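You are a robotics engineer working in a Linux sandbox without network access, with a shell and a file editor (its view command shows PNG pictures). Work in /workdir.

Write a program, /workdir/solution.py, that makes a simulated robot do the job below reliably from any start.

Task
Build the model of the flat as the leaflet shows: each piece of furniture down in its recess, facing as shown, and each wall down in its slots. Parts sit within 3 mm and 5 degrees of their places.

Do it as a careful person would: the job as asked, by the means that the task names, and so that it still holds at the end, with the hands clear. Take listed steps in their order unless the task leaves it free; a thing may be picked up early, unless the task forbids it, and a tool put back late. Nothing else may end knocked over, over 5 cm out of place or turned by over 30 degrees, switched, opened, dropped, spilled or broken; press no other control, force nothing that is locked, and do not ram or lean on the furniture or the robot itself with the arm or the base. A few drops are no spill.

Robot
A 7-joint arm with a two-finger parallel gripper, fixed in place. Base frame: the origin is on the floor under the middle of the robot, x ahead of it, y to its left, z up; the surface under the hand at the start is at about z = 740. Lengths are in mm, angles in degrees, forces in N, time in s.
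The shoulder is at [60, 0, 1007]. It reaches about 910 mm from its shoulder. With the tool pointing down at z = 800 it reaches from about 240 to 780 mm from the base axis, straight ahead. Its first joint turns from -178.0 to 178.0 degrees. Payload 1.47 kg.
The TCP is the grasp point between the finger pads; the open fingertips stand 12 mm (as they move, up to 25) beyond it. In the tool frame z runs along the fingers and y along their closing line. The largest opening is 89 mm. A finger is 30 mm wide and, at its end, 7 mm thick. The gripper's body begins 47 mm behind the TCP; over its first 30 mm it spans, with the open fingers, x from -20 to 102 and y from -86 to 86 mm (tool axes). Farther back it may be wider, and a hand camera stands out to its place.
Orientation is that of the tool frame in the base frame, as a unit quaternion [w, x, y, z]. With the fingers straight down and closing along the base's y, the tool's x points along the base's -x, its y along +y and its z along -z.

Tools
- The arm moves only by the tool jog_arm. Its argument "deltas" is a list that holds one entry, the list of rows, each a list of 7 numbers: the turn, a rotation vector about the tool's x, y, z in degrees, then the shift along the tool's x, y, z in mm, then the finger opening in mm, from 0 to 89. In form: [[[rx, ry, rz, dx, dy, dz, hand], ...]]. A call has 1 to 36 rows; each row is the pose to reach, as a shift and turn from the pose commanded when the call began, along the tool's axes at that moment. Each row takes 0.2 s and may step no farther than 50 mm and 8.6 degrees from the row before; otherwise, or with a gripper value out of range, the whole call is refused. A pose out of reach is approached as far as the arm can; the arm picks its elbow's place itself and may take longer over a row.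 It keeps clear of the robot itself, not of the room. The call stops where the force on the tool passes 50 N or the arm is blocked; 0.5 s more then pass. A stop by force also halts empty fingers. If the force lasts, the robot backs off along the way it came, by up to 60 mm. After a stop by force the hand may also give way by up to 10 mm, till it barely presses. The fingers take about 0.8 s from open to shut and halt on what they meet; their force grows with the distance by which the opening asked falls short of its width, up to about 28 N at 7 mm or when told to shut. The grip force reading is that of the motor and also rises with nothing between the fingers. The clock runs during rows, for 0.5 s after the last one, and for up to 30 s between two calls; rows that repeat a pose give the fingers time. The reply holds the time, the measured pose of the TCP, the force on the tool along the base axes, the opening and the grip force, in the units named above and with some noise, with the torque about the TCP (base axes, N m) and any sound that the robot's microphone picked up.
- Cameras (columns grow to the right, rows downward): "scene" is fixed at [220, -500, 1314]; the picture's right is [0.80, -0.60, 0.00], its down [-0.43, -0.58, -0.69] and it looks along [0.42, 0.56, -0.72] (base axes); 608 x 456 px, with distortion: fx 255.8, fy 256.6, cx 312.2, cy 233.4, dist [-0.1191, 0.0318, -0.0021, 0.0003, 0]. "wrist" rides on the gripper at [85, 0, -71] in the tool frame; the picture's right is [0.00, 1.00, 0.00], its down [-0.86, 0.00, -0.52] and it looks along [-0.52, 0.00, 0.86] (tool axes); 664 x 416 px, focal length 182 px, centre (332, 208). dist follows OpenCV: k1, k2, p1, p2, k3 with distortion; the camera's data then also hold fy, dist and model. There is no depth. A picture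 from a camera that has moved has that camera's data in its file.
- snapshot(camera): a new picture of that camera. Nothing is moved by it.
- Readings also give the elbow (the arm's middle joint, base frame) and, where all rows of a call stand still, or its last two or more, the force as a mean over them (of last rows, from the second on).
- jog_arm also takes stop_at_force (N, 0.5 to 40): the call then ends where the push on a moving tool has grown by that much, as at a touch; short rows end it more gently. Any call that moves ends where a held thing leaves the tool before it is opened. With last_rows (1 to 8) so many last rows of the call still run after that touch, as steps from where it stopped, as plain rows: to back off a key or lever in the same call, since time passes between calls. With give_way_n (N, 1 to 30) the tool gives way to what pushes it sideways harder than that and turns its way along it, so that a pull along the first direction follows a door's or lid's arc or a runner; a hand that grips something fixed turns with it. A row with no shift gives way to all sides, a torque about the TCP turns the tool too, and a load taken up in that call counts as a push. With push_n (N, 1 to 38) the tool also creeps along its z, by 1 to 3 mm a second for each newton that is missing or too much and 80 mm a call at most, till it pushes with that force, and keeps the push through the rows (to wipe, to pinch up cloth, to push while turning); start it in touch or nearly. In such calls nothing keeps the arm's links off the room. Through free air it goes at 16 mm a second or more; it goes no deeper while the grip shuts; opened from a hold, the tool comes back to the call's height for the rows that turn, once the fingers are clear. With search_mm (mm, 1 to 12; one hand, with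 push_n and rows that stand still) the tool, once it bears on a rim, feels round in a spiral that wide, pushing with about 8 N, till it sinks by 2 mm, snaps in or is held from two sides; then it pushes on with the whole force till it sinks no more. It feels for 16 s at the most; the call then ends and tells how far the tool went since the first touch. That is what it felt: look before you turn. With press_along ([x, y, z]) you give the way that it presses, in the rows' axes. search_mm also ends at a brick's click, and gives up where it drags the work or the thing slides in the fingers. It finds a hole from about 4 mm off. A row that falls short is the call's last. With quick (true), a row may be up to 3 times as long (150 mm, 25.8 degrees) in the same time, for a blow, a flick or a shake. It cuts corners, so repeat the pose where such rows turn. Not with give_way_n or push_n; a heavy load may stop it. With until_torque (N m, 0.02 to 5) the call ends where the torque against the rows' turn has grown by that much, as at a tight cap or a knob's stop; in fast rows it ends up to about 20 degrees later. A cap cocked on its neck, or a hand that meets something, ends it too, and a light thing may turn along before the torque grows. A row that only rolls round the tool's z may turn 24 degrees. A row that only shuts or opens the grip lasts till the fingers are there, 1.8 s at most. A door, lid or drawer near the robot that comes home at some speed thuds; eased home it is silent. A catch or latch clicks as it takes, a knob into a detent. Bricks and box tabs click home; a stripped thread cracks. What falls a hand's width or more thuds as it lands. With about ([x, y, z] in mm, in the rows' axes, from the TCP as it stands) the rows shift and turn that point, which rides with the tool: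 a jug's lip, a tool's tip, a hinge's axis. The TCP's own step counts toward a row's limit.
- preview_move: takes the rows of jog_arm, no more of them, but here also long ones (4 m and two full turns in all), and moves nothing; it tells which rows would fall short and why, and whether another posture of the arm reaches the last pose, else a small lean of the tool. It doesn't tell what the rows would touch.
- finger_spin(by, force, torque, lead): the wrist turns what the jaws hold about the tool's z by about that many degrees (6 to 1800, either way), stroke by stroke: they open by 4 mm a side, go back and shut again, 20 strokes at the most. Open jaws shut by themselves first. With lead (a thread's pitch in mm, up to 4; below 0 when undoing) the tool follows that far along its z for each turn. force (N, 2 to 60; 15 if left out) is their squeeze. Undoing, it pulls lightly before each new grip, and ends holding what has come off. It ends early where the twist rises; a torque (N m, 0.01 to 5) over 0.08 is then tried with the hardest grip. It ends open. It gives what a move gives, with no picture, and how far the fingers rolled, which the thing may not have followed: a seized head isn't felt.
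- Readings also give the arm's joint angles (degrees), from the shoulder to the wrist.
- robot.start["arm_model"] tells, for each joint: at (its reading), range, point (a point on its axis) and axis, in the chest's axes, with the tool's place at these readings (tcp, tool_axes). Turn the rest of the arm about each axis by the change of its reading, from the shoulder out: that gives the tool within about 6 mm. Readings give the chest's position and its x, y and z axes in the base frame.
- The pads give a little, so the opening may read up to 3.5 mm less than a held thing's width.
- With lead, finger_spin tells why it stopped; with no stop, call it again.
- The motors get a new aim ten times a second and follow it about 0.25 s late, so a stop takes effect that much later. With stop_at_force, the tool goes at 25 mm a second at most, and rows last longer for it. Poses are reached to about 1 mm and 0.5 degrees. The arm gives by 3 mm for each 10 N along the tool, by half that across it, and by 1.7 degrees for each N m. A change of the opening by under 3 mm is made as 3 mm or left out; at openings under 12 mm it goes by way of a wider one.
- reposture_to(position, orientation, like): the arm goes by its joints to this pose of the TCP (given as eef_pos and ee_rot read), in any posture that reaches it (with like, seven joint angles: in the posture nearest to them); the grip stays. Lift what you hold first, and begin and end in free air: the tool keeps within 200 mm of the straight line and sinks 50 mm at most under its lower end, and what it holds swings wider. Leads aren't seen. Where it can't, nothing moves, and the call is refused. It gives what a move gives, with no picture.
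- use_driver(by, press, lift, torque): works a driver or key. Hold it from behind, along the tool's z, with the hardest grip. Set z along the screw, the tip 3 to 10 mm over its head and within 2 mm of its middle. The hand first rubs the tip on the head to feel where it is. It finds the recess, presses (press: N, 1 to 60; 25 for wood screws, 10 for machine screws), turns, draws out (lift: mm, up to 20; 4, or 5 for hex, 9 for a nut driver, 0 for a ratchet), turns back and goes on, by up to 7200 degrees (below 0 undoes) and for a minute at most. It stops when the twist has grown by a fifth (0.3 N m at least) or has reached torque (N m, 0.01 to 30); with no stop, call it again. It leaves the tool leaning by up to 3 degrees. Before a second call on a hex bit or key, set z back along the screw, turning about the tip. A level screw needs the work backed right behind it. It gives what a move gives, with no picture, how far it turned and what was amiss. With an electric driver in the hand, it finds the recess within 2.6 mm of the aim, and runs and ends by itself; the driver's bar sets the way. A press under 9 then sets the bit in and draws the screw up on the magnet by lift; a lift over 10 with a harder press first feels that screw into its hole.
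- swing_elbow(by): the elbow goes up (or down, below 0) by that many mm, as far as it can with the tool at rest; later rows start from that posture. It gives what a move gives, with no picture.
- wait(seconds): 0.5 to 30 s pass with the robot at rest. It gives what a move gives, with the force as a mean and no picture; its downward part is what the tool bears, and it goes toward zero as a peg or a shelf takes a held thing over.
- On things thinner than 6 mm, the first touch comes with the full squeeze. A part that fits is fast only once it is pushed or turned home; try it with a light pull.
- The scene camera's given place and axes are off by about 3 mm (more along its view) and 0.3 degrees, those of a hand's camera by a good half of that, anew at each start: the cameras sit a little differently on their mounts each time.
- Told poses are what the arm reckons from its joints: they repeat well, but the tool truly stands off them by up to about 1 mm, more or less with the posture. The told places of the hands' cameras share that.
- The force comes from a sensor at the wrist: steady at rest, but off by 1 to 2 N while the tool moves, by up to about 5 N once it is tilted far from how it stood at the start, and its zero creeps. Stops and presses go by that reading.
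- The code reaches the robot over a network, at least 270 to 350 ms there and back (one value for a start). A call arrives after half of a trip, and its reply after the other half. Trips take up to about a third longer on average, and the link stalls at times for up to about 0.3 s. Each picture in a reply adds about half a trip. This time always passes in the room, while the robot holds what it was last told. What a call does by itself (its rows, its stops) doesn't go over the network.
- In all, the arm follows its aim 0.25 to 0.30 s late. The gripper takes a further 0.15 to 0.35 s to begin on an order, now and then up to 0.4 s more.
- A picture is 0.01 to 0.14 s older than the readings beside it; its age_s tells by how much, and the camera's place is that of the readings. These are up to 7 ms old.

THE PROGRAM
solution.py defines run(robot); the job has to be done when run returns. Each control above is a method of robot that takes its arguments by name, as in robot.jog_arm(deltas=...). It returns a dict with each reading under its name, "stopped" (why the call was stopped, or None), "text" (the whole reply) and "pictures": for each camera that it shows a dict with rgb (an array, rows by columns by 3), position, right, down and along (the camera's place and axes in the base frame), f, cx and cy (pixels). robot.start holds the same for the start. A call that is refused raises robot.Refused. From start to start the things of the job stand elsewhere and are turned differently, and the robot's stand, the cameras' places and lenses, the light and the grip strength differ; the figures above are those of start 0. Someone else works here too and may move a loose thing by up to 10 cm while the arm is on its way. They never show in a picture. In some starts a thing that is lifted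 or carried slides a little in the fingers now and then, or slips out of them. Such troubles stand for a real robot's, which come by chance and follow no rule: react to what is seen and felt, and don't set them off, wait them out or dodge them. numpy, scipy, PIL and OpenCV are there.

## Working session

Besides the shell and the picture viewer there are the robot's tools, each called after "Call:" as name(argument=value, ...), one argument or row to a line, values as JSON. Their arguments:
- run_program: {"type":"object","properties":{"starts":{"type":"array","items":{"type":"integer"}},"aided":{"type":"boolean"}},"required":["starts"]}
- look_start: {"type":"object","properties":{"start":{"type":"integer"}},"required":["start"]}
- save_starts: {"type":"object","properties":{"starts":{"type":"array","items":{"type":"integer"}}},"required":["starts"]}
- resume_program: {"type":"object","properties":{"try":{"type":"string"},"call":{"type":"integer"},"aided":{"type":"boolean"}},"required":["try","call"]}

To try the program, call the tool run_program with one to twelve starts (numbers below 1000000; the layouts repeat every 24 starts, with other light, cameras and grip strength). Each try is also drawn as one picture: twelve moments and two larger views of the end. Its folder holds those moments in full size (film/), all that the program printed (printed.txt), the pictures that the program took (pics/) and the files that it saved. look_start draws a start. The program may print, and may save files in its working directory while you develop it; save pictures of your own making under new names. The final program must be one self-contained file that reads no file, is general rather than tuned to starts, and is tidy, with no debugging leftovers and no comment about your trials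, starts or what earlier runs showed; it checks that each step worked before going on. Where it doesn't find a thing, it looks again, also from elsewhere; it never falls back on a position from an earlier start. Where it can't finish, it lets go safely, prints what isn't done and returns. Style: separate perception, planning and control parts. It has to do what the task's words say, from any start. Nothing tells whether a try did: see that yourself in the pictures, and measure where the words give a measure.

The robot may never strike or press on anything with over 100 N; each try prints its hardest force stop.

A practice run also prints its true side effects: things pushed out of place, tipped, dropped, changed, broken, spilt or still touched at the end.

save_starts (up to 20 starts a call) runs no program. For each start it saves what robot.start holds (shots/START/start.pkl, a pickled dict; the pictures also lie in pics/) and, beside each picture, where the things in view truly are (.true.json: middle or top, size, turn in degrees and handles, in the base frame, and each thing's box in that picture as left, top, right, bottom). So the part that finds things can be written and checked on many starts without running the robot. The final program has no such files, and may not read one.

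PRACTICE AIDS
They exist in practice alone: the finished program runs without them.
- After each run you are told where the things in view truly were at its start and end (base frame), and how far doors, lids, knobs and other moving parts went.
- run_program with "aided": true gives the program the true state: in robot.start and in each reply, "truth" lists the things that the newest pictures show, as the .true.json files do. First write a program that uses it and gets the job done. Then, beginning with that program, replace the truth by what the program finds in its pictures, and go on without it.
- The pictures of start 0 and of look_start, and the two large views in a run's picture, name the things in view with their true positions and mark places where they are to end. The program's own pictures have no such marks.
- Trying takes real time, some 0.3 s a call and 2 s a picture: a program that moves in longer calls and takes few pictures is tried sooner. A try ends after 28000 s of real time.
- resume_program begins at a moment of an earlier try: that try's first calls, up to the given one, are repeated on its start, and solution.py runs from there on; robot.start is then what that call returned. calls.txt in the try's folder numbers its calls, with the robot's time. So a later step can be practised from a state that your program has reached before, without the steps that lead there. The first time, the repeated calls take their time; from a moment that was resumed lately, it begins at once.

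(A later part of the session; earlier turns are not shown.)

```bash
cd /workdir; cat src/d_spotting.py src/f_control.py
```

```text
# ======================================================================================
# Perception: the parts, loose, held and seated
# ======================================================================================

UPRIGHT = (np.eye(4),)
ALL_WAYS = (np.eye(4), turn(x=90), turn(x=-90), turn(y=90), turn(y=-90), turn(x=180))


def examine_both_ways(shape, pose, views, screens, slack=RESTING):
    return max((examine(shape, spun(shape, pose, yaw), views, screens, slack) for yaw in (0, 180)),
               key=lambda sighting: sighting.score)


def candidates(parts, views, scene, area, ways, on_plate):
    """Sightings of the parts on the table or on the plate, each with its part."""
    screens = scene.screens()
    if on_plate:
        frame, floor, slack = scene.plate, 0, PROPPED
        area = np.repeat(PLATE_SIZE[:2], 2) * [-0.5, 0.5, -0.5, 0.5]
    else:
        frame, floor, slack = scene.table, TABLE_TOP, RESTING
    ground = Ground(views, frame, area, screens)
    return [(examine_both_ways(part.shape, pose, views, screens, slack), part)
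            for part, way in itertools.product(parts, ways)
            for pose in search(part.shape, resting(part.shape, way), ground, floor, screens, 4)]


def spot(parts, views, scene, area, ways=UPRIGHT, on_plate=(False,), least=0.66):
    """Adds to the scene those of the parts that the views show in an area, the surest first."""
    while views:
        missing = [part for part in parts if part not in scene.poses()]
        found = [pair for where in on_plate for pair in candidates(missing, views, scene, area, ways, where)]
        log("   spot", [(p.name[-6:], round(s.edges, 2), round(s.colours, 2), round(s.pixels)) for s, p in sorted(found, key=lambda q: -q[0].score)[:6]])
        found = sorted([pair for pair in found if pair[0].score > least and pair[0].pixels > 120],
                       key=lambda pair: -pair[0].score)
        known = len(scene.loose)
        for sighting, part in found:
            if (part not in scene.loose and sighting.score > found[0][0].score - 0.12
                    and part.shape.hull.at(sighting.pose).gap(scene.parts(), 1) > -2):
                scene.note(part, sighting.pose)
        if len(scene.loose) == known:
            return


def has_gone(part, scene, view):
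    """Whether the view shows the part's place, and shows it without the part."""
    match, pixels = colour_match(part.shape, scene.loose[part], [view], scene.screens(part))
    return pixels > 250 and match < 0.35


def find_rack(views, scene, area, rows):
    """The pose of the rack, from the tops of the walls in those of its rows that are full."""
    tops = Shape([("slate", -length / 2, length / 2, y - 3, y + 3, 99, 100) for length, y in rows], step=3.0)
    screens = scene.parts(*scene.racked) + PLATE.hull.at(scene.plate)
    ground = Ground(views, scene.table, area, screens)
    poses = [examine(tops, pose, views, screens, windows=(6, 4, 3)).pose
             for pose in search(tops, np.eye(4), ground, TABLE_TOP + RACK_LIFT, screens, 3)]
    sightings = [examine(tops, slide_to_ends(rows, pose, views, screens), views, screens) for pose in poses]
    return max(sightings, key=lambda sighting: sighting.score, default=None)


def slide_to_ends(rows, pose, views, screens, reach=40):
    """Shifts walls, each (length, y), lengthwise till their dark tops end as in the pictures."""
    offsets, evidence = np.arange(-reach, reach + 1), 0
    for length, y in rows:
        xs = np.arange(-length / 2 - reach, length / 2 + reach) + 0.5
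        points = carry(pose, np.c_[xs, 0 * xs + y, 0 * xs + 100.1])
        dark, weight = 0 * xs, 1e-3
        for view in views:
            tones = read_pixels(view.tones, view.project(points))
            sharp = view.sees(points, screens) * (200 / np.linalg.norm(points - view.eye, axis=1)) ** 4
            dark += sharp * (likeness(tones, "slate") - 0.55)
            weight += sharp
        evidence += np.convolve(dark / weight, np.ones(int(length)), "valid")
    return pose @ shift(x=offsets[np.argmax(evidence - 0.02 * np.abs(offsets))])


def openings_match(part, pose, views, screens):
    """How well a wall's doors and windows are where the pictures show them."""
    x, z = np.meshgrid(spread(part.shape.low[0] + 3, part.shape.high[0] - 3, 3), spread(30, 86, 4))
    points = np.c_[x.ravel(), 0 * x.ravel(), z.ravel()]
    colours, total, weight = part.shape.colour_at(points), 0.0, 1e-6
    for view in views:
        eye = carry(inverse(pose), view.eye)
        face = carry(pose, points + [0, 3 * np.sign(eye[1]), 0])
        seen = view.sees(face, screens)
        if seen.any():
            tones = read_pixels(view.tones, view.project(face[seen]))
            white, pane = likeness(tones, "white", True), likeness(tones, "pane", True)
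            area = abs(eye[1]) / np.linalg.norm(eye - points[seen], axis=1) ** 3 * 1e5
            total += area @ np.select([colours[seen] == "pane", colours[seen] == ""],
                                      [pane - white, 1 - pane - 2 * white], 0)
            weight += area.sum()
    return total / weight


def sort_walls(walls, rack, rows, views):
    """Which of the walls stands in which row of the rack, and which way round."""
    boards = [Boxes.spanning((-length / 2, length / 2, y - 3, y + 3, 0, 100)).at(rack) for length, y in rows]
    matches, poses = np.full((len(rows), len(walls)), -9.0), {}
    for (i, (length, y)), (j, part) in itertools.product(enumerate(rows), enumerate(walls)):
        if part.shape.size[0] == length:
            others = sum(boards[:i] + boards[i + 1:], Boxes())
            ways = [rack @ shift(y=y) @ turn(z=yaw) for yaw in (0, 180)]
            matches[i, j], poses[i, j] = max(((openings_match(part, pose, views, others), pose) for pose in ways),
                                             key=lambda option: option[0])
    return {walls[j]: inverse(rack) @ poses[i, j] for i, j in zip(*linear_sum_assignment(-matches))}


def handles_show(part, pose, view, screens):
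    """How clearly handles stand out on the long face that is turned to the camera, and at
    what height. None where that face isn't seen well."""
    across, height = np.array(part.handles)[:, 0], part.handles[0][1]
    (end, front, top), eye = part.shape.high, carry(inverse(pose), view.eye)
    lowest = min(z for z in (height, top - height) if z > 20) - 4
    xs, zs = spread(2 - end, end - 2, 0.7), np.arange(lowest - 20, height + 4.1, 0.5)
    x, z = np.meshgrid(xs, zs)
    points = carry(pose, np.stack([x, np.full_like(x, np.sign(eye[1]) * (front + 0.7)), z], -1))
    if (abs(eye[1]) - front < 0.3 * np.linalg.norm(eye - height * UP)
            or not view.sees(points[::4, ::4].reshape(-1, 3), screens).all()):
        return None
    face, offsets = read_pixels(np.float32(view.rgb), view.project(points)), np.abs(xs[:, None] - across).min(1)
    contrast = ndimage.uniform_filter1d(face[:, offsets < 4].mean(1) - face[:, offsets > 6].mean(1), 5, axis=0)
    plain = zs < lowest - 4
    size = np.linalg.norm(contrast - np.median(contrast[plain], axis=0), axis=1)
    best = np.argmax(size * (zs > lowest))
    return size[best] / (1 + size[plain].mean()), zs[best]


def locate_plate(views, scene, held):
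    """The plate's exact pose in these views, or None where it isn't about where it was."""
    screens = (scene.parts() + held).grown(1.5) + scene.stands()
    best = Fit(scene.plate)
    for x, y in [(0, 0), (3, 0), (-3, 0), (0, 3), (0, -3), (5, 5), (-5, 5), (5, -5), (-5, -5)]:
        fit = fit_pose(PLATE, scene.plate @ shift(x, y), views, [0.4, 0.4, 1, 3, 3, 1], screens, (4, 3, 2, 1.5))
        if fit.share > best.share + 0.05:
            best = fit
        if best.share > 0.85:
            break
    log("  plate", untwist(inverse(scene.plate) @ best.pose), best.count, best.share)
    return best.pose if best.share > 0.6 and best.count > 40 else None


def gripped_pose(part, pose, views, screens):
    """The pose of a part that has just been gripped. The views from the way down tell its
    height, and the last one how the pads have shifted it."""
    if not part.is_wall:
        pose = examine(part.shape, pose, views, screens, (0.01, 0.01, 1, 2, 2, 1), (3, 2, 1.5)).pose
    log("  parallax z", pose[2, 3])
    return examine(part.shape, pose, views[-1:], screens, (0.01, 0.01, 2, 2, 2, 0.01), (3, 2, 1.5)).pose


class Hold:
    """A part in the hand: its pose in the tool's frame, kept up to date from the wrist camera."""

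    def __init__(self, part, pose, opening, view, screens):
        self.part, self.pose, self.opening = part, pose, opening
        fit = self._fit_between_pads(pose, view, screens)
        self.bias, self.share = inverse(view.tool @ pose) @ fit.pose, fit.share
        log("  hold ref", untwist(self.bias), fit.count, fit.share)

    def _fit_between_pads(self, pose, view, screens):
        return fit_pose(self.part.shape, view.tool @ pose, [view], [0.05, 6, 0.1, 6, 0.2, 6], screens,
                        (4, 3, 2, 1.5), view.tool)

    def update(self, view, screens):
        """Follows a slide between the pads. Tells whether the part is still to be seen there."""
        shape, expected = self.part.shape, self.pose @ self.bias
        fit = self._fit_between_pads(expected, view, screens)
        log("  hold", untwist(inverse(view.tool) @ fit.pose @ inverse(expected)), fit.count, fit.share, round(displacement(shape, view.tool @ expected, fit.pose), 1))
        if fit.share < 0.8 * self.share:
            starts = [shift(x, 0, z) @ turn(y=angle) @ expected
                      for x, z, angle in itertools.product((0, -5, 5), (0, 5, 10), (0, -7, 7, -15, 15))]
            fit = max((self._fit_between_pads(start, view, screens) for start in starts),
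                      key=lambda fit: fit.share * min(fit.count, 60))
            log("  hold search", untwist(inverse(view.tool) @ fit.pose @ inverse(expected)), fit.count, fit.share)
        if fit.share < 0.6 * self.share:
            return False
        if displacement(shape, view.tool @ expected, fit.pose) > (4.0 if self.part.is_wall else 1.5):
            self.pose = inverse(view.tool) @ fit.pose @ inverse(self.bias)
        fit = fit_pose(shape, view.tool @ self.pose, [view], [0.03, 0.01, 0.3, 0.01, 0.5, 0.01], screens,
                       (2, 1.5), view.tool)
        log("  hold side", untwist(inverse(view.tool) @ fit.pose @ inverse(self.pose))[[0, 2, 4]], fit.share)
        self.pose = inverse(view.tool) @ fit.pose
        return True


def examine_seat(part, seat, views, scene):
    """A sighting of a part about its seat, and whether it is down in it."""
    pose, screens = seat, scene.screens(part)
    best = examine(part.shape, pose, views, screens, (2, 2, 2, 2, 2, 3))
    for rise, roll, pitch in [(1, 0, 0), (0.5, 10, 0), (0.5, -10, 0), (0.5, 0, 3), (0.5, 0, -3)]:
        if best.edges > 0.75:
            break
        other = examine(part.shape, raised(pose, rise * part.depth) @ turn(roll, pitch), views, screens, PROPPED)
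        if other.edges > best.edges + 0.08:
            best = other
    off = inverse(seat) @ best.pose
    feet = part.shape.hull.corners()[::2]
    log("  seated", untwist(off), round(carry(off, feet)[:, 2].max(), 1), best.edges, best.colours, round(best.pixels))
    return best, carry(off, feet)[:, 2].max() < 3 and np.hypot(*off[:2, 3]) < 3 and best.score > 0.5


# ======================================================================================
# Control
# ======================================================================================

class Trouble(Exception):
    """A step didn't work."""


class Arm:
    """The arm's controls, in terms of poses in the base frame."""

    def __init__(self, robot):
        self.robot = robot
        self.mount, self.offsets, self.settled = np.eye(4), [], True
        self._note(robot.start)
        self.aim, self.ask = self.pose, self.opening

    def _note(self, reply):
        w, x, y, z = reply["ee_rot"]
        self.pose = shift(*reply["eef_pos"])
        self.pose[:3, :3] = Rotation.from_quat([x, y, z, w]).as_matrix()
        self.opening, self.joints = reply["opening"], np.array(reply["joint angles"], float)
        self.force = np.array(reply.get("mean force", reply["force"]), float)
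        self.stopped, self.text = reply["stopped"], reply["text"]
        log("    stop:", self.stopped[:110], self.force) if self.stopped else None
        if self.stopped and "left the tool" in self.stopped:
            self.aim = self.pose
            raise Trouble("the part slipped out of the fingers")

    def _aim_after_stop(self, path):
        """A touch leaves the aim on the path, as far along as the tool got."""
        if "row's line" not in self.text:
            return self.pose
        fine = [pose for a, b in zip(path, path[1:]) for pose in [a] + line(a, b, 0.1, 0.1)]
        return min(fine, key=lambda pose: np.linalg.norm((pose - self.pose)[:3, 3]))

    def follow(self, poses, **guards):
        """Runs through closely spaced poses. Tells whether it got to the last one."""
        self.settled = True
        for first in range(0, len(poses), 18):
            path = poses[first:first + 18]
            rows = [[*map(float, untwist(inverse(self.aim) @ pose)), float(self.ask)] for pose in path]
            self._note(self.robot.jog_arm(deltas=[rows], **guards))
            if self.stopped:
                self.aim = self._aim_after_stop([self.aim] + path)
                return False
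            self.aim = path[-1]
        return True

    def go(self, goal, step=30.0, **guards):
        return self.follow(line(self.aim, goal, step, 6.0) + [goal], **guards)

    def rest(self, rows=2):
        return self.follow([self.aim] * rows)

    def set_opening(self, opening):
        opening = float(np.clip(opening, 0, WIDEST))
        if opening != self.ask or abs(opening - self.opening) > 3:
            self.ask = opening
            self.rest(3)

    def reposture(self, goal):
        """Goes to the pose by the joints, elbow up."""
        x, y, z, w = map(float, Rotation.from_matrix(goal[:3, :3]).as_quat())
        self.settled = False
        try:
            self._note(self.robot.reposture_to(
                position=[float(v) for v in goal[:3, 3]], orientation=[w, x, y, z],
                like=[float(angle) for angle in posture(goal, -50)]))
        except self.robot.Refused as refusal:
            self.stopped = str(refusal)
            return False
        self.aim = self.pose if self.stopped else goal
        return not self.stopped

    def look(self, camera="wrist"):
        if not self.settled:
            self.rest(1)
        picture = self.robot.snapshot(camera=camera)["pictures"][camera]
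        if camera == "scene":
            return View(picture)
        return self._wrist_view(picture)

    def _wrist_view(self, picture):
        """The camera's told place is tied to the hand's, so that both tell of the same room."""
        self.offsets.append(np.array(picture["position"]) - carry(self.pose, CAMERA[:3, 3]))
        view = View(dict(picture, position=picture["position"] - np.median(self.offsets, axis=0)))
        view.put_on_hand(self.opening, self.mount)
        return view
```

```bash
cd /workdir; cat src/e_planning.py
```

```text
# ======================================================================================
# Planning: reach and routes
# ======================================================================================

SHOULDER = np.array([60.0, 0.0, 1007.0])
UPPER_ARM, FOREARM, HAND = np.array([52.5, 0, 293]), np.array([-77.5, 0, 342.5]), np.array([-76, 0, 247])


def tool_pose(position, bearing, tilt=0.0):
    """The hand pointing down with its camera toward `bearing`, then tilted so that the
    fingers point that way too."""
    return shift(*position) @ turn(z=bearing) @ turn(x=180) @ turn(y=tilt)


def tool_at(joints):
    a, b, c, d, e, f, g = joints
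    return (shift(*SHOULDER) @ turn(z=a) @ turn(y=b) @ turn(z=c) @ shift(*UPPER_ARM) @ turn(y=d)
            @ shift(*FOREARM) @ turn(z=e) @ turn(y=f) @ shift(*HAND) @ turn(z=g + 180))


def posture(tool, spare=6.0):
    """The joint angles for this pose with the elbow up, or None where it is out of reach."""
    upper, fore = np.linalg.norm(UPPER_ARM), np.linalg.norm(FOREARM)
    along = tool[:3, 2]
    flange = tool[:3, 3] - HAND[2] * along - SHOULDER
    forward = flange
    for _ in range(4):
        wrist = flange + HAND[0] * unit(forward - (forward @ along) * along)
        span, azimuth = np.linalg.norm(wrist), np.arctan2(wrist[1], wrist[0])
        at_shoulder, at_elbow = np.arccos(np.clip(
            [(upper ** 2 + span ** 2 - fore ** 2) / (2 * upper * span),
             (upper ** 2 + fore ** 2 - span ** 2) / (2 * upper * fore)], -1, 1))
        shoulder = np.arccos(wrist[2] / span) - at_shoulder - np.arcsin(UPPER_ARM[0] / upper)
        elbow = np.pi - at_elbow + np.arcsin(UPPER_ARM[0] / upper) - np.arcsin(FOREARM[0] / fore)
        forward = np.r_[np.sin(shoulder + elbow) * np.array([np.cos(azimuth), np.sin(azimuth)]),
                        np.cos(shoulder + elbow)]
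    azimuth, shoulder, elbow = np.degrees([azimuth, shoulder, elbow])
    hand = (turn(y=-shoulder - elbow) @ turn(z=-azimuth) @ tool)[:3, :3]
    swivel, bend, roll = np.degrees([np.arctan2(hand[1, 2], hand[0, 2]), np.arccos(np.clip(hand[2, 2], -1, 1)),
                                     np.arctan2(hand[2, 1], -hand[2, 0])])
    if span > upper + fore - spare or np.hypot(*wrist[:2]) < 90 or elbow > 172 or bend < 12 or abs(swivel) > 110:
        return None
    return np.array([azimuth, shoulder, 0.0, elbow, swivel, bend, wrap(roll + 180)])


def strain(joints):
    """A cost for postures near the arm's limits."""
    return max(0, abs(joints[6]) - 155) / 8 + max(0, 50 - joints[3]) / 15 + max(0, 25 - joints[5]) / 10


def line(start, goal, step=45.0, swing=8.0):
    """Poses from start to goal, straight and evenly spaced."""
    distance, angle = apart(start, goal)
    count = max(1, int(np.ceil(max(distance / step, angle / swing))))
    return [between(start, goal, (k + 1) / count) for k in range(count)]


def keeps_clear(poses, body, obstacles, margin):
    """Whether the body keeps the margin all the way, or near the ends what those allow."""
    first, last = (body.at(pose).gap(obstacles, margin) - 0.5 for pose in (poses[0], poses[-1]))
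    for pose in poses[1:-1]:
        need = min(margin, *(gap + 0.2 * sum(apart(pose, end)) * (margin > 10)
                             for gap, end in [(first, poses[0]), (last, poses[-1])]))
        if body.at(pose).gap(obstacles, margin + 1) < need:
            return False
    return True


def slide_is_clear(start, goal, body, obstacles):
    poses = [start] + line(start, goal, 12, 4)
    return (keeps_clear(poses, body, obstacles, 6)
            and all(posture(pose, 2) is not None for pose in poses[3::3]))


def swing_is_clear(first, last, body, obstacles):
    """The same for a move by the joints, from one posture to another."""
    count = int(np.abs(last - first) @ [3, 3, 1, 2, 1, 1, 1] / 10) + 3
    return keeps_clear([tool_at(joints) for joints in np.linspace(first, last, count)], body, obstacles, 22)


def perch(pose, height):
    """The pose lifted to a height, and drawn toward the arm as far as reach asks."""
    pose = raised(pose, max(0, height - pose[2, 3]))
    inward = unit((SHOULDER - pose[:3, 3]) * [1, 1, 0])
    for distance in range(0, 200, 20):
        drawn = shift(*(distance * inward)) @ pose
        if posture(drawn) is not None:
            return drawn
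    return None


def route(start, joints, goal, body, obstacles):
    """Legs from start to goal, each (straight, pose); the others go by the joints."""
    distance, angle = apart(start, goal)
    if distance < 130 and angle < 25 and slide_is_clear(start, goal, body, obstacles):
        return [(True, goal)]
    low = min(start[2, 3], goal[2, 3])
    for via_hub, height in itertools.product((False, True), low + np.array([0, 40, 80, 120, 160, 210, 270])):
        first, last = perch(start, height), perch(goal, height)
        if first is None or last is None:
            continue
        moved = [apart(a, b)[0] > 1 for a, b in [(start, first), (last, goal)]]
        stops = [posture(first) if moved[0] else joints, posture(last)]
        if via_hub:
            azimuth, roll = np.mean(stops, axis=0)[[0, 6]]
            stops.insert(1, np.array([azimuth, -22, 0, 125, 0, 77, roll]))
        if (all(swing_is_clear(a, b, body, obstacles) for a, b in zip(stops, stops[1:]))
                and slide_is_clear(start, first, body, obstacles) and slide_is_clear(last, goal, body, obstacles)):
            return ([(True, first)] * moved[0] + [(False, tool_at(stops[1]))] * via_hub + [(False, last)]
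                    + [(True, goal)] * moved[1])
    return None


# ======================================================================================
# Planning: places to look from
# ======================================================================================

def lookouts(points, distance, scene, wish, joints, *without):
    """Hand poses from which the points are seen, the best first.

    `wish` gives a cost for the direction from their middle to the camera.
    """
    point, options = points.mean(0), []
    for bearing, tilt, off, farther in itertools.product(
            range(0, 360, 15), range(-20, 51, 10), (19, 5), (1, 1.25, 1.6)):
        ahead = CAMERA[:3, 3] + distance * farther * turn(y=-off)[:3, 2]
        tool = tool_pose(point, bearing, tilt) @ shift(*-ahead)
        toward = unit(carry(tool, CAMERA[:3, 3]) - point)
        options.append((wish(toward) + 3 * (farther - 1) + abs(tilt) / 60 + (off < 19) / 4, tool))
    ranked = []
    for cost, tool in sorted(options, key=lambda option: option[0]):
        if len(ranked) > 150 or cost == np.inf:
            break
        angles = posture(tool, 10)
        if angles is not None:
            ranked.append((cost + strain(angles) + abs(angles[6] - joints[6]) / 400, tool))
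    obstacles, screens, hand = scene.obstacles() + scene.unsure(), scene.screens(*without), hand_boxes(WIDEST)
    for _, tool in sorted(ranked, key=lambda option: option[0]):
        if (hand.at(tool).gap(obstacles, 30) > 22
                and not screens.hide(points, carry(tool, CAMERA[:3, 3])).any()):
            yield tool


def from_above(toward):
    return 4 * (1 - toward[2])


def from_side(direction, slant):
    """The wish to look from this level direction, slanting by this much from the vertical."""
    best = np.sin(np.radians(slant)) * unit(direction) + np.cos(np.radians(slant)) * UP
    return lambda toward: 4 * np.linalg.norm(toward - best)


def either_side(direction, slant):
    near, far = from_side(direction, slant), from_side(-direction, slant)
    return lambda toward: min(near(toward), far(toward) + 0.5)


def squarely_from(direction):
    """The wish to see an upright face well, or not at all."""
    wish = from_side(direction, 50)
    return lambda toward: wish(toward) if toward @ direction > 0.42 else np.inf


# ======================================================================================
# Planning: grasps and goals
# ======================================================================================

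@dataclass
class Move:
    """How to take a part and where to put it.

    `grip` is the tool's pose in the part's frame. A far part is taken with the hand askew, in
    the pose `approach`, and turns into the grip as the fingers shut.
    """
    part: Part
    grip: np.ndarray
    approach: np.ndarray
    width: float
    cost: float
    opening: float = WIDEST
    goal: np.ndarray = None
    seat: np.ndarray = None

    @property
    def skew(self):
        return apart(self.grip, self.approach)[1]


GRIP_LIMIT = 82.0
# A lean of the hand is a tilt about the closing line, a roll across it and a turn about the vertical.
UPRIGHT_LEANS = [(tilt, 0, 0) for tilt in (0, 10, -10, 20, -20)]
STEEP_LEANS = [(tilt, 0, 0) for tilt in (0, 15, -15, -25, 30, 40, 50, 65)]
FAR_LEANS = list(itertools.product((0, 20, 35, 50), (0, -8, 8, -15, 15), (0, -25, 25)))


def upright_frame(shape, pose):
    """A level frame under the part, along its own axes, and its size in that frame."""
    axes = pose[:3, :3]
    level_axis = axes[:, np.argsort(np.abs(axes[2]) > 0.7, kind="stable")[0]]
    frame = turn(z=np.degrees(np.arctan2(level_axis[1], level_axis[0])))
    corners = carry(inverse(frame) @ pose, shape.hull.corners())
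    low, high = corners.min(0), corners.max(0)
    return frame @ shift(*(low + high)[:2] / 2, low[2]), high - low


def squared(in_hand, part):
    """A part's pose in the hand, once the pads have set its faces square to themselves."""
    across = in_hand[1, :3]
    across = across * [1, 1, 0] if part.is_round and abs(across[2]) < 0.7 else np.eye(3)[np.abs(across).argmax()] * across
    correction = turn(*np.degrees(np.cross(in_hand[:3, :3] @ unit(across), [0, 1, 0])))
    pivot = np.array([0, 0, 10.0])
    return shift(*pivot) @ correction @ shift(*-pivot) @ in_hand


PAD = np.array(list(itertools.product(spread(-15, 15, 3), [0], spread(-33, 0, 3))))


def pad_contact(shape, grip, width):
    """The area on which both pads bear, and its middle in the part's frame."""
    pads = [carry(grip, PAD + [0, side * (width / 2 - 0.6), tip_reach(width)]) for side in (-1, 1)]
    both = (shape.colour_at(pads[0]) != "") & (shape.colour_at(pads[1]) != "")
    return 9.0 * both.sum(), np.mean(pads, axis=0)[both].mean(0) if both.any() else np.zeros(3)


def grips(part, pose, leans, sunk):
    """The ways to take a part, the cheapest first. The fingertips stay `sunk` above its underside."""
    shape, found = part.shape, []
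    frame, size = upright_frame(shape, pose)
    bearings = range(0, 360, 30 if part.is_round and abs(pose[2, 2]) > 0.9 else 90)
    for bearing, (tilt, roll, yaw) in itertools.product(bearings, leans):
        base = inverse(pose) @ frame @ turn(z=bearing)
        length = size[0] if bearing % 180 == 0 else size[1]
        width = shape.size[np.abs(base[:3, 1]).argmax()]
        if width > GRIP_LIMIT:
            continue
        lowest = sunk + 3 + np.abs(np.sin(np.radians([tilt, roll]))) @ [15, width / 2 + 16]
        heights = {max(lowest, size[2] - depth) for depth in ((30, 20) if part.is_wall else (45, 32, 18))}
        reach = max(0, length / 2 - (30 if part.is_wall else 12))
        offsets = [0] + [side * offset for offset in (12, 24, 40, 60, 80, 100) for side in (-1, 1) if offset <= reach]
        for height, offset in itertools.product(heights, offsets):
            upright = base @ tool_pose((offset, 0, height), 0, tilt) @ shift(z=-tip_reach(width))
            grip = inverse(squared(inverse(upright), part))
            area, middle = pad_contact(shape, grip, width)
            if area < 170 or hand_boxes(width + 3).at(grip).gap(shape.blocks, 2) < 0.5:
                continue
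            end = carry(inverse(grip @ CAMERA) @ base, [length / 2, 0, size[2]])
            cost = (abs(tilt) / 12 + abs(roll) / 4 + abs(yaw) / 10 + 250 / area + 2.5 * (width > length + 1) + 3 * (end[1] < -end[2])
                    + np.linalg.norm(((middle - shape.hull.centres[0]) @ base[:3, :3])[:2]) / (50 if part.is_wall else 15))
            pads = base @ shift(*carry(inverse(base), middle))
            approach = pads @ turn(z=yaw) @ turn(x=roll) @ inverse(pads) @ (upright if roll or yaw else grip)
            found.append(Move(part, grip, approach, width, cost))
    return sorted(found, key=lambda move: move.cost)


def hover_height(part, pose, tool, opening):
    """How far to raise the tool for its fingers to pass over the part."""
    top = carry(pose, part.shape.hull.corners())[:, 2].max()
    return top + 10 - finger_boxes(opening).at(tool).corners()[:, 2].min()


def approach_cost(tool, rise, openings, obstacles, least):
    """The cost of coming straight down to this pose, and the best of the openings for it."""
    angles = posture(tool)
    if angles is None or posture(raised(tool, rise)) is None:
        return np.inf, None
    best = (np.inf, None)
    for rank, opening in enumerate(openings):
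        hand = hand_boxes(opening)
        gap = min(hand.at(raised(tool, up)).gap(obstacles, 8) for up in np.arange(0, rise + 10, 20))
        if gap >= least:
            best = min(best, (strain(angles) + 0.3 * rank + (8 - gap) / 4, opening))
        if gap >= 8:
            break
    return best


def plan_move(part, scene, goals, leans, sunk=0.0, without=()):
    """The cheapest way to take a loose part to one of the goals, each (cost, pose)."""
    pose, best = scene.loose[part], None
    things, floors = scene.parts(part, *without) + scene.stands().grown(4), scene.floors()
    for move in grips(part, pose, leans, sunk):
        limit = np.inf if best is None else best.cost
        if move.cost >= limit:
            break
        tool, closed = pose @ move.approach, hand_boxes(move.width)
        openings = sorted({min(WIDEST, move.width + 0.8 * move.skew + more) for more in (18, 12, 8)}, reverse=True)
        if posture(tool) is None or closed.at(tool).gap(floors, 3) < 2:
            continue
        if move.skew > 1 and (hand_boxes(openings[0]).at(tool).gap(floors, 3) < 2 or openings[-1] == WIDEST
                              or part.shape.hull.at(tool @ inverse(move.grip)).gap(things, 5) < 4):
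            continue
        rise = 115 if part.is_wall else hover_height(part, pose, tool, move.width)
        cost, opening = approach_cost(tool, rise, openings, things + floors.grown([0, 0, -6]), 2)
        for goal_cost, goal in goals:
            if move.cost + cost + goal_cost >= limit:
                break
            if (goal @ move.grip)[2, 2] > -0.4 or closed.at(goal @ move.grip).gap(floors, 3) < 2:
                continue
            last, _ = approach_cost(goal @ move.grip, 115 if part.is_wall else 45,
                                    [min(WIDEST, move.width + 7)], things, 1.5)
            if move.cost + cost + goal_cost + last < limit:
                limit = move.cost + cost + goal_cost + last
                best = replace(move, cost=limit, opening=opening, goal=goal)
    return best


def plan_install(part, scene, without=()):
    goals = [(0.0, scene.plate @ seat) for seat in part.seats()]
    move = plan_move(part, scene, goals, UPRIGHT_LEANS, part.depth, without)
    return move and replace(move, seat=inverse(scene.plate) @ move.goal)


def way_in(part, seat, scene):
    """How far to the side a part comes down to keep off its neighbours, and from what height."""
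    others = scene.parts(part).at(inverse(scene.plate))
    body = part.shape.hull.at(raised(seat, part.depth + 3))
    side = min(itertools.product((0, -2, 2, -4, 4), repeat=2),
               key=lambda xy: 0.1 * np.hypot(*xy) - body.at(shift(*xy)).gap(others, 5))
    height = next(up for up in range(30, 300, 10) if body.at(shift(*side, up)).gap(others, 30) > 22)
    return np.array(side, float), height


def free_spots(part, scene, near, count=5):
    """Places on the table with room round them, within easy reach and near a pose."""
    radius, things = np.linalg.norm(part.shape.size) / 2, scene.screens(part)
    probe, spots = Boxes.spanning((-1, 1, -1, 1, 0, 150)), []
    x0, x1, y0, y1 = np.add(TABLE_AREA, np.multiply([1, -1, 1, -1], radius + 30))
    for x, y in itertools.product(spread(x0, x1, 35), spread(y0, y1, 35)):
        spot = scene.table @ shift(x, y, TABLE_TOP)
        reach = np.hypot(*(spot[:3, 3] - SHOULDER)[:2])
        room = probe.at(spot).gap(things, 200) - radius if 300 < reach < 650 else 0
        if room > 12:
            spots.append((max(0, 55 - room) / 12 + apart(spot, near)[0] / 200 + max(0, reach - 560) / 40, spot))
    chosen = []
    for cost, spot in sorted(spots, key=lambda option: option[0]):
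        if len(chosen) < count and all(apart(spot, other)[0] > 60 for _, other in chosen):
            chosen.append((cost, spot))
    return chosen


def turns_left(shape, pose):
    """How many quarter turns in the hand it takes to stand the shape upright."""
    axis = np.abs(pose[2, :3]).argmax()
    if axis == 2:
        return 0 if pose[2, 2] > 0 else 2
    return 1 if shape.size[1 - axis] <= GRIP_LIMIT else 2


def plan_set_aside(part, scene, without=()):
    """A move to a free place on the table. A part that has fallen over gets nearer to upright."""
    pose = scene.loose[part]
    wanted = max(0, turns_left(part.shape, pose) - 1)
    rests = [resting(part.shape, way) for way in ALL_WAYS if turns_left(part.shape, way) == wanted]
    if part.is_round:
        rests = [rest @ turn(z=yaw) for rest in rests for yaw in range(0, 360, 90)]
    goals = [(cost, spot @ turn(z=yaw) @ rest) for cost, spot in free_spots(part, scene, pose)
             for yaw in range(0, 360, 30) for rest in rests]
    return (plan_move(part, scene, goals, STEEP_LEANS, without=without)
            or plan_move(part, scene, goals, FAR_LEANS, without=without))


def plan_next(part, scene, ready):
    """The next move toward seating a part: to its seat if it is `ready`, else to a better place,
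    else a move that takes a neighbour out of the way."""
    def own_move(without=()):
        move = plan_install(part, scene, without) if ready else None
        return move or (None if part.is_wall else plan_set_aside(part, scene, without))

    move = own_move()
    neighbours = sorted((other for other in scene.loose if other is not part and not other.is_wall),
                        key=lambda other: apart(scene.loose[other], scene.loose[part])[0])
    for count in range(1, min(4, len(neighbours)) + 1):
        if move is None and own_move(neighbours[:count]):
            move = next(filter(None, (plan_set_aside(other, scene) for other in neighbours[count - 1::-1])), None)
    return move
```

```bash
cd /workdir; cat src/g_job.py
```

```text
# ======================================================================================
# The job: getting about and looking
# ======================================================================================

SURFACE_HEIGHT = 740.0
SURVEY_SPOTS = [(-330, 0), (90, 200), (290, 130), (480, 130), (480, -100), (290, -100), (100, -150)]
FURTHER_SPOTS = [(400, 330), (-500, -100), (-500, 150), (-330, 300), (-100, -170), (-80, 190), (560, 20), (380, 20)]


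class Scout:
    """Moves the hand about the table and keeps the scene up to date."""

    def __init__(self, arm):
        self.arm, self.scene, self.tone, self.hold = arm, None, None, None
        self.faced, self.fallen = set(), set()

    def load(self):
        """What the hand carries, in the tool's frame."""
        return Boxes() if self.hold is None else self.hold.part.shape.blocks.at(self.hold.pose)

    def travel(self, goal, more=Boxes()):
        """Tells whether there was a way to the goal."""
        arm = self.arm
        legs = route(arm.aim, arm.joints, goal, hand_boxes(arm.opening) + self.load(), self.scene.obstacles() + more)
        for straight, pose in legs or []:
            if not (arm.go(pose) if straight else arm.reposture(pose)):
                raise Trouble(f"the arm stopped on its way: {arm.stopped}")
        return legs is not None

    def look(self):
        view = self.arm.look()
        self.tone = balance(view, self.tone)
        return view

    def look_at(self, points, distance, wish, *without):
        """A view of the points, or None where there is no place to look from."""
        unsure = self.scene.unsure()
        for tool in itertools.islice(lookouts(points, distance, self.scene, wish, self.arm.joints, *without), 8):
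            if self.travel(tool, unsure):
                return self.look()
        return None

    def look_down_on(self, spots, distance=290):
        views = [self.look_at(carry(self.scene.table, [[x, y, 0]]), distance, from_above) for x, y in spots]
        return [view for view in views if view is not None]

    def find_the_plate(self):
        height = SURFACE_HEIGHT - TABLE_TOP
        for camera, swing in [("scene", 0), ("wrist", 0), ("scene", 50), ("wrist", -50), ("wrist", -50)]:
            if swing:
                self.arm.reposture(turn(z=swing) @ self.arm.aim)
            view = self.arm.look(camera)
            match, plate = find_plate(view, height)
            if match > 0.65:
                self.tone = table_tone(view, plate)
                balance(view, self.tone)
                self.scene = Scene(plate, plate, find_leaflet([view], plate))
                return
        raise Trouble("the plate isn't to be seen")

    def feel_the_plate(self):
        """The height of the plate's top, from a touch with the shut fingers."""
        spot = carry(self.scene.plate, [-30, 0, tip_reach(0)])
        tool = tool_pose(spot, np.degrees(np.arctan2(spot[1], spot[0])))
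        self.arm.set_opening(0)
        height = None
        if self.travel(raised(tool, 70)):
            if not self.arm.go(raised(tool, -10), stop_at_force=3):
                height = self.arm.pose[2, 3] - tip_reach(0)
            self.arm.go(raised(tool, 70))
        self.arm.set_opening(WIDEST)
        return height

    def calibrate(self):
        """Looks at the plate from all round, for its pose and for the camera's on the hand."""
        scene, views = self.scene, []
        for yaw, slant, distance in [(180, 25, 270), (250, 30, 230), (290, 10, 280), (0, 25, 260), (90, 10, 230)]:
            wish = from_side((scene.plate @ turn(z=yaw))[:3, 0], slant)
            views.append(self.look_at(scene.plate[None, :3, 3], distance, wish))
        views = [view for view in views if view is not None]
        self.tone = np.median([table_tone(view, scene.plate) for view in views], axis=0)
        for view in views:
            self.tone = balance(view, self.tone)
        scene.plate = fit_pose(PLATE, scene.plate, views, [0.01, 0.01, 3, 8, 8, 0.01], windows=(8, 6, 4, 2)).pose
        scene.leaflet = find_leaflet(views, scene.plate)
        fits = [(view, fit_pose(PLATE, scene.plate, [view], [1, 1, 1, 5, 5, 5])) for view in views]
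        fits = [(view, fit) for view, fit in fits if fit.count > 200 and fit.share > 0.7]
        if len(fits) < 2:
            raise Trouble("the plate doesn't look as the leaflet shows")
        height = self.feel_the_plate()
        self.arm.mount, scene.plate = calibrate_mount(
            [view for view, _ in fits], [inverse(view.pose) @ fit.pose for view, fit in fits], height)
        log("mount", untwist(self.arm.mount), len(fits), "felt", height, "plate", untwist(scene.plate)[2:], "leaflet", untwist(inverse(scene.plate) @ scene.leaflet)[2:5])
        scene.table = scene.plate
        for view in views:
            view.pose = view.told @ self.arm.mount
        return views

    def survey(self):
        self.find_the_plate()
        scene, views = self.scene, self.calibrate()
        for spots in (SURVEY_SPOTS, FURTHER_SPOTS):
            if len(scene.loose) < len(PARTS):
                views += self.look_down_on(spots)
                if scene.rack is None:
                    self.note_the_rack(views)
                spot(FURNITURE, views, scene, WHOLE_TABLE)
        scene.surveyed = True
        log("missing", [p.name for p in PARTS if p not in scene.loose])

    def note_the_rack(self, views):
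        """Finds the rack, and which wall stands where in it."""
        scene = self.scene
        sighting = find_rack(views, scene, WHOLE_TABLE, RACK_ROWS)
        if sighting is None or sighting.score < 0.55:
            return
        scene.rack = sighting.pose
        sides = [self.look_at(carry(scene.rack, [[0, 30 * side, 100]]), 220, from_side(side * scene.rack[:3, 1], 25))
                 for side in (1, -1)]
        scene.racked = sort_walls(WALLS, scene.rack, RACK_ROWS, views + [view for view in sides if view])
        for part, place in scene.racked.items():
            scene.note(part, scene.rack @ place)
        log("walls", [(p.name[:5], *np.round(untwist(scene.racked[p])[[2, 4]]).tolist()) for p in WALLS])

    def find_the_rack_again(self, views, area):
        scene = self.scene
        rows = [(part.shape.size[0], place[1, 3]) for part, place in scene.racked.items()]
        sighting = find_rack(views, scene, area, rows)
        if sighting is not None and sighting.score > 0.6:
            rack = sighting.pose
            if rack[:3, 0] @ scene.rack[:3, 0] < 0:
                rack = rack @ shift(y=2 * np.mean(rows, axis=0)[1]) @ turn(z=180)
            scene.rack = rack
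            for part, place in scene.racked.items():
                scene.note(part, rack @ place)

    def seek(self, part):
        """Looks for a part: round where it was last seen, then all over the table."""
        scene, views = self.scene, []
        x, y, _ = carry(inverse(scene.table), scene.lost.get(part, scene.plate)[:3, 3])
        self.faced.discard(part)
        for spots, area in [([(x - 50, y + 30), (x + 50, y - 50)], (x - 220, x + 220, y - 220, y + 220)),
                            ([(0, 0)] + SURVEY_SPOTS, WHOLE_TABLE), (FURTHER_SPOTS, WHOLE_TABLE)]:
            views += self.look_down_on(spots, 250)
            if part in scene.racked:
                self.find_the_rack_again(views, area)
            elif part.is_wall and scene.rack is None:
                self.note_the_rack(views)
            elif part in self.fallen or spots is FURTHER_SPOTS:
                self.fallen.add(part)
                spot([part], views, scene, area, ALL_WAYS, (False, True))
            else:
                spot([part], views, scene, area)
            if part in scene.loose:
                log("  found again", part.name, untwist(scene.loose[part]))
                return
        raise Trouble(f"the {part.name} isn't to be found")

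    def sight(self, part, views):
        """Fits a loose part to fresh views, of which the last has to show it."""
        scene = self.scene
        pose, screens = scene.loose[part], scene.screens(part)
        squarely = part in scene.racked or scene.on_table(part, pose)
        if part.is_wall:
            pose = slide_to_ends([(part.shape.size[0], 0)], pose, views, screens)
        sighting = examine(part.shape, pose, views[-1:], screens, RESTING if squarely else NEARLY)
        log("  sight", untwist(inverse(scene.loose[part]) @ sighting.pose), sighting.edges, sighting.colours)
        if sighting.score < 0.55:
            scene.lose(part, pose)
            raise Trouble(f"the {part.name} isn't where it was")
        if len(views) > 1 and not (part.is_wall or part.handles or len(part.turns) > 1):
            same, other = (examine(part.shape, spun(part.shape, sighting.pose, yaw), views, screens) for yaw in (0, 180))
            log("  ways", same.score, other.score)
            sighting = other if other.score > same.score + 0.03 else sighting
        moved = displacement(part.shape, scene.loose[part], sighting.pose)
        scene.note(part, sighting.pose)
        if moved > 10:
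            raise Trouble(f"the {part.name} isn't quite where it was")

    def check_surroundings(self, view):
        scene = self.scene
        gone = [part for part in FURNITURE if part in scene.loose and has_gone(part, scene, view)]
        for part in gone:
            scene.lose(part, scene.loose[part])
        if gone:
            raise Trouble(f"the {gone[0].name} has been moved")

    def check_facing(self, part):
        """Tells the front of a plain cabinet, and which end is up, by its handles."""
        scene, (end, front, top), height = self.scene, part.shape.high, part.handles[0][1]
        plain = []
        for side in (-1, 1):
            pose = scene.loose[part]
            face = carry(pose, [[x, side * (front + 1), z] for x in (-end, end) for z in (height - 28, height + 8)])
            view = self.look_at(face, 170, squarely_from(side * pose[:3, 1]), part)
            if view is None:
                continue
            self.sight(part, [view])
            shown = handles_show(part, scene.loose[part], view, scene.screens(part))
            log("  handles", side, shown)
            if shown is not None and shown[0] > 5:
                over = abs(shown[1] - (top - height)) < abs(shown[1] - height) and part in self.fallen
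                pose = spun(part.shape, scene.loose[part], 180 * (side > 0))
                scene.note(part, pose @ shift(z=top) @ turn(y=180) if over else pose)
                self.faced.add(part)
                return
            if shown is not None and shown[0] < 3.5:
                plain.append(side)
        if len(plain) == 1 and part not in self.fallen:
            scene.note(part, spun(part.shape, scene.loose[part], 180 * (plain[0] < 0)))
            self.faced.add(part)


# ======================================================================================
# The job: handling the parts
# ======================================================================================

NUDGES = [(0, 0), (0, 0), (1.5, 0), (-1.5, 0), (0, 1.2), (0, -1.2), (3, 0), (-3, 0)]


class Builder(Scout):
    """Takes the parts one by one and seats them."""

    def __init__(self, arm):
        super().__init__(arm)
        self.move, self.origin, self.setbacks = None, None, 0

    def pick(self, move):
        arm, scene, part = self.arm, self.scene, move.part
        rise = hover_height(part, scene.loose[part], scene.loose[part] @ move.approach, move.opening)
        high = perch(raised(scene.loose[part] @ move.approach, rise), scene.plate[2, 3] + 125)
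        if high is None or not self.travel(high, scene.unsure()):
            raise Trouble(f"there is no way to the {part.name}")
        views = [self.look()]
        self.check_surroundings(views[0])
        self.sight(part, views)
        arm.ask = move.opening
        if not arm.go(raised(scene.loose[part] @ move.approach, rise), stop_at_force=4):
            raise Trouble(f"the hand met something over the {part.name}")
        arm.set_opening(move.opening)
        views.append(self.look())
        self.check_surroundings(views[1])
        self.sight(part, views)
        if not arm.go(scene.loose[part] @ move.approach, stop_at_force=4):
            raise Trouble(f"the hand met something at the {part.name}")
        arm.set_opening(move.width - 9)
        log("  grip", arm.opening, "of", move.width, arm.force, "tilt", 180 - lean(arm.pose), move.grip[:3, 3])
        if not -4 < arm.opening - move.width < 2.5:
            scene.lose(part, scene.loose[part])
            raise Trouble(f"the fingers missed the {part.name}")
        views.append(self.look())
        self.origin, screens = scene.loose[part], scene.screens(part)
        pose = self.origin if move.skew > 1 else gripped_pose(part, self.origin, views, screens)
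        scene.forget(part)
        self.hold = Hold(part, squared(inverse(views[-1].tool) @ pose, part), arm.opening, views[-1], screens)
        self.move, self.setbacks = move, 0
        if not arm.go(raised(arm.aim, 45), step=12):
            raise Trouble(f"lifting the {part.name} failed: {arm.stopped}")

    def withdraw(self):
        """Opens a little, rises clear of everything and opens wide."""
        arm, things = self.arm, self.scene.obstacles()
        if arm.ask < arm.opening - 3:
            arm.set_opening(arm.opening + 7)
        self.hold = None
        rise = next((up for up in range(0, 150, 10) if min(
            hand_boxes(opening).at(raised(arm.aim, up)).gap(things, 25) for opening in (arm.opening, WIDEST)) > 20), 150)
        if rise:
            arm.go(raised(arm.aim, rise), step=15)
        arm.set_opening(WIDEST)

    def check_hold(self):
        """A view, in which the held part has been seen in the fingers."""
        view = self.look()
        if not self.hold.update(view, self.scene.screens()):
            self.setbacks += 1
            raise Trouble(f"the {self.hold.part.name} doesn't sit well in the fingers")
        return view

    def take_aim(self):
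        """The plate's pose as the hand's camera sees it from here."""
        view, scene = self.check_hold(), self.scene
        plate = locate_plate([view], scene, self.load().at(view.tool))
        if plate is None:
            raise Trouble("the plate isn't where it was")
        scene.plate = level(plate, scene.plate[2, 3])
        return plate

    def insert(self, seat):
        """Lowers the held part into this pose, giving way to the rim. Tells whether it got in."""
        arm, depth = self.arm, self.hold.part.depth
        tool = seat @ inverse(self.hold.pose)

        def height():
            return (arm.pose - tool)[2, 3]

        arm.follow(line(arm.aim, raised(tool, depth + 3), 3) + [raised(tool, depth + 3)] * 2)
        hanging = arm.force
        for _ in range(5):
            reached = arm.go(raised(tool, -4), step=1.3, stop_at_force=5)
            touch = height()
            log("  insert", round(touch, 1), reached, untwist(inverse(seat) @ arm.pose @ self.hold.pose), arm.force - hanging)
            if touch < 1.2:
                return True
            arm.follow([raised(tool, touch - 2)] * 4)
            push = (arm.force - hanging) * [1, 1, 0]
            log("  press", round(height(), 1), arm.force - hanging)
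            tool = shift(*np.clip(push / 4, -0.7, 0.7)) @ tool
            if touch - height() < 0.7 and np.linalg.norm(push) < 1:
                break
            arm.follow([raised(tool, height() + 0.3)] * 2)
        return height() < depth - 3.5

    def seat(self):
        arm, scene, part, seat = self.arm, self.scene, self.move.part, self.move.seat
        side, height = way_in(part, seat, scene)

        def above(plate, up):
            return plate @ shift(*side, part.depth + up) @ seat @ inverse(self.hold.pose)

        if not self.travel(above(scene.plate, height)):
            raise Trouble(f"there is no way to the {part.name}'s place")
        plate = self.take_aim()
        if not (arm.go(above(plate, height)) and arm.go(above(plate, 4), stop_at_force=4)):
            raise Trouble(f"the {part.name} met something on its way down")
        for along, across in NUDGES:
            plate = self.take_aim()
            sideways = unit(arm.aim[:3, 1] * [1, 1, 0])
            if self.insert(shift(*(along * np.cross(sideways, UP) + across * sideways)) @ plate @ seat):
                break
            arm.go(raised(arm.aim, 4 + max(0, (plate - arm.pose @ self.hold.pose)[2, 3])), step=3)
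        else:
            raise Trouble(f"the {part.name} doesn't go in")
        scene.seated[part] = seat
        scene.racked.pop(part, None)
        self.withdraw()
        self.check_seat(part)

    def check_seat(self, part):
        scene, seat = self.scene, self.scene.plate @ self.scene.seated[part]
        if part.is_wall:
            outward = seat[:3, 1] * np.sign((seat - scene.plate)[:3, 3] @ seat[:3, 1])
            view = self.look_at(carry(seat, [[0, 0, 85]]), 220, either_side(outward, 35), part)
        else:
            view = self.look()
        if view is not None:
            sighting, down = examine_seat(part, seat, [view], scene)
            if not down:
                self.fallen.add(part) if sighting.score < 0.5 else None
                (scene.lose if sighting.score < 0.5 else scene.note)(part, sighting.pose)
                raise Trouble(f"the {part.name} isn't down in its place")

    def put_down(self, goal):
        arm, scene, part = self.arm, self.scene, self.hold.part
        if not self.travel(raised(goal @ inverse(self.hold.pose), 45)):
            raise Trouble(f"there is no way to put the {part.name} down")
        view = self.look()
        self.hold.update(view, scene.screens())
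        self.check_surroundings(view) if self.setbacks < 2 else None
        tool = goal @ inverse(self.hold.pose)
        arm.go(raised(tool, 45))
        arm.go(raised(tool, 6), stop_at_force=4) and arm.go(raised(tool, -6), step=1.5, stop_at_force=4)
        log("  put down", untwist(inverse(goal) @ arm.pose @ self.hold.pose))
        scene.note(part, goal)
        self.withdraw()

    def step(self, part):
        """Does the next thing that brings this part nearer to its seat."""
        scene = self.scene
        if self.hold is None:
            for lost in [other for other in PARTS if other in scene.lost and other is not part]:
                try:
                    self.seek(lost)
                except Trouble:
                    scene.forget(lost)
            if part not in scene.loose:
                self.seek(part)
            if part.handles and part not in self.faced and turns_left(part.shape, scene.loose[part]) == 0:
                self.check_facing(part)
            ready = turns_left(part.shape, scene.loose[part]) == 0 and (part in self.faced or not part.handles)
            move = plan_next(part, scene, ready)
            if move is None:
                raise Trouble(f"the {part.name} can't be reached")
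            log("  move", move.part.name, "seat" if move.seat is not None else "aside", round(move.cost, 1))
            self.pick(move)
        if self.setbacks >= 2:
            self.put_down(self.origin)
        elif self.move.seat is None:
            self.put_down(self.move.goal)
        else:
            self.seat()

    def recover(self):
        """After a step that failed: gets the hand clear, and finds out whether it still holds."""
        arm, scene = self.arm, self.scene
        if self.hold is not None:
            arm.rest(4)
            if arm.opening > self.hold.opening - 3:
                self.setbacks += 1
                underside = self.load().at(arm.aim).corners()[:, 2].min()
                arm.go(raised(arm.aim, max(0, scene.plate[2, 3] + 30 - underside)), step=12)
                return
            scene.lose(self.hold.part, arm.pose @ self.hold.pose)
            scene.racked.pop(self.hold.part, None)
            self.fallen.add(self.hold.part)
        self.withdraw()

    def install(self, part):
        troubled = False
        for _ in range(10):
            try:
                if troubled:
                    self.recover()
                if part in self.scene.seated:
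                    return
                log(part.name)
                troubled = False
                self.step(part)
            except Trouble as trouble:
                log("TROUBLE", trouble)
                troubled = True

    def inspect(self):
        """Looks at the model from all round."""
        scene, centre = self.scene, carry(self.scene.plate, [[0, 0, 90]])
        wishes = [from_side((scene.plate @ turn(z=yaw))[:3, 0], 30) for yaw in (215, 325)] + [from_above]
        views = [view for view in (self.look_at(centre, 240, wish) for wish in wishes) if view is not None]
        for part, seat in list(scene.seated.items()):
            log(part.name)
            examine_seat(part, scene.plate @ seat, views, scene)

    def build(self):
        self.survey()
        for part in PARTS:
            self.install(part)
        self.inspect()


def run(robot):
    builder = Builder(Arm(robot))
    builder.build()
    print("not seated:", [part.name for part in PARTS if part not in builder.scene.seated])
```

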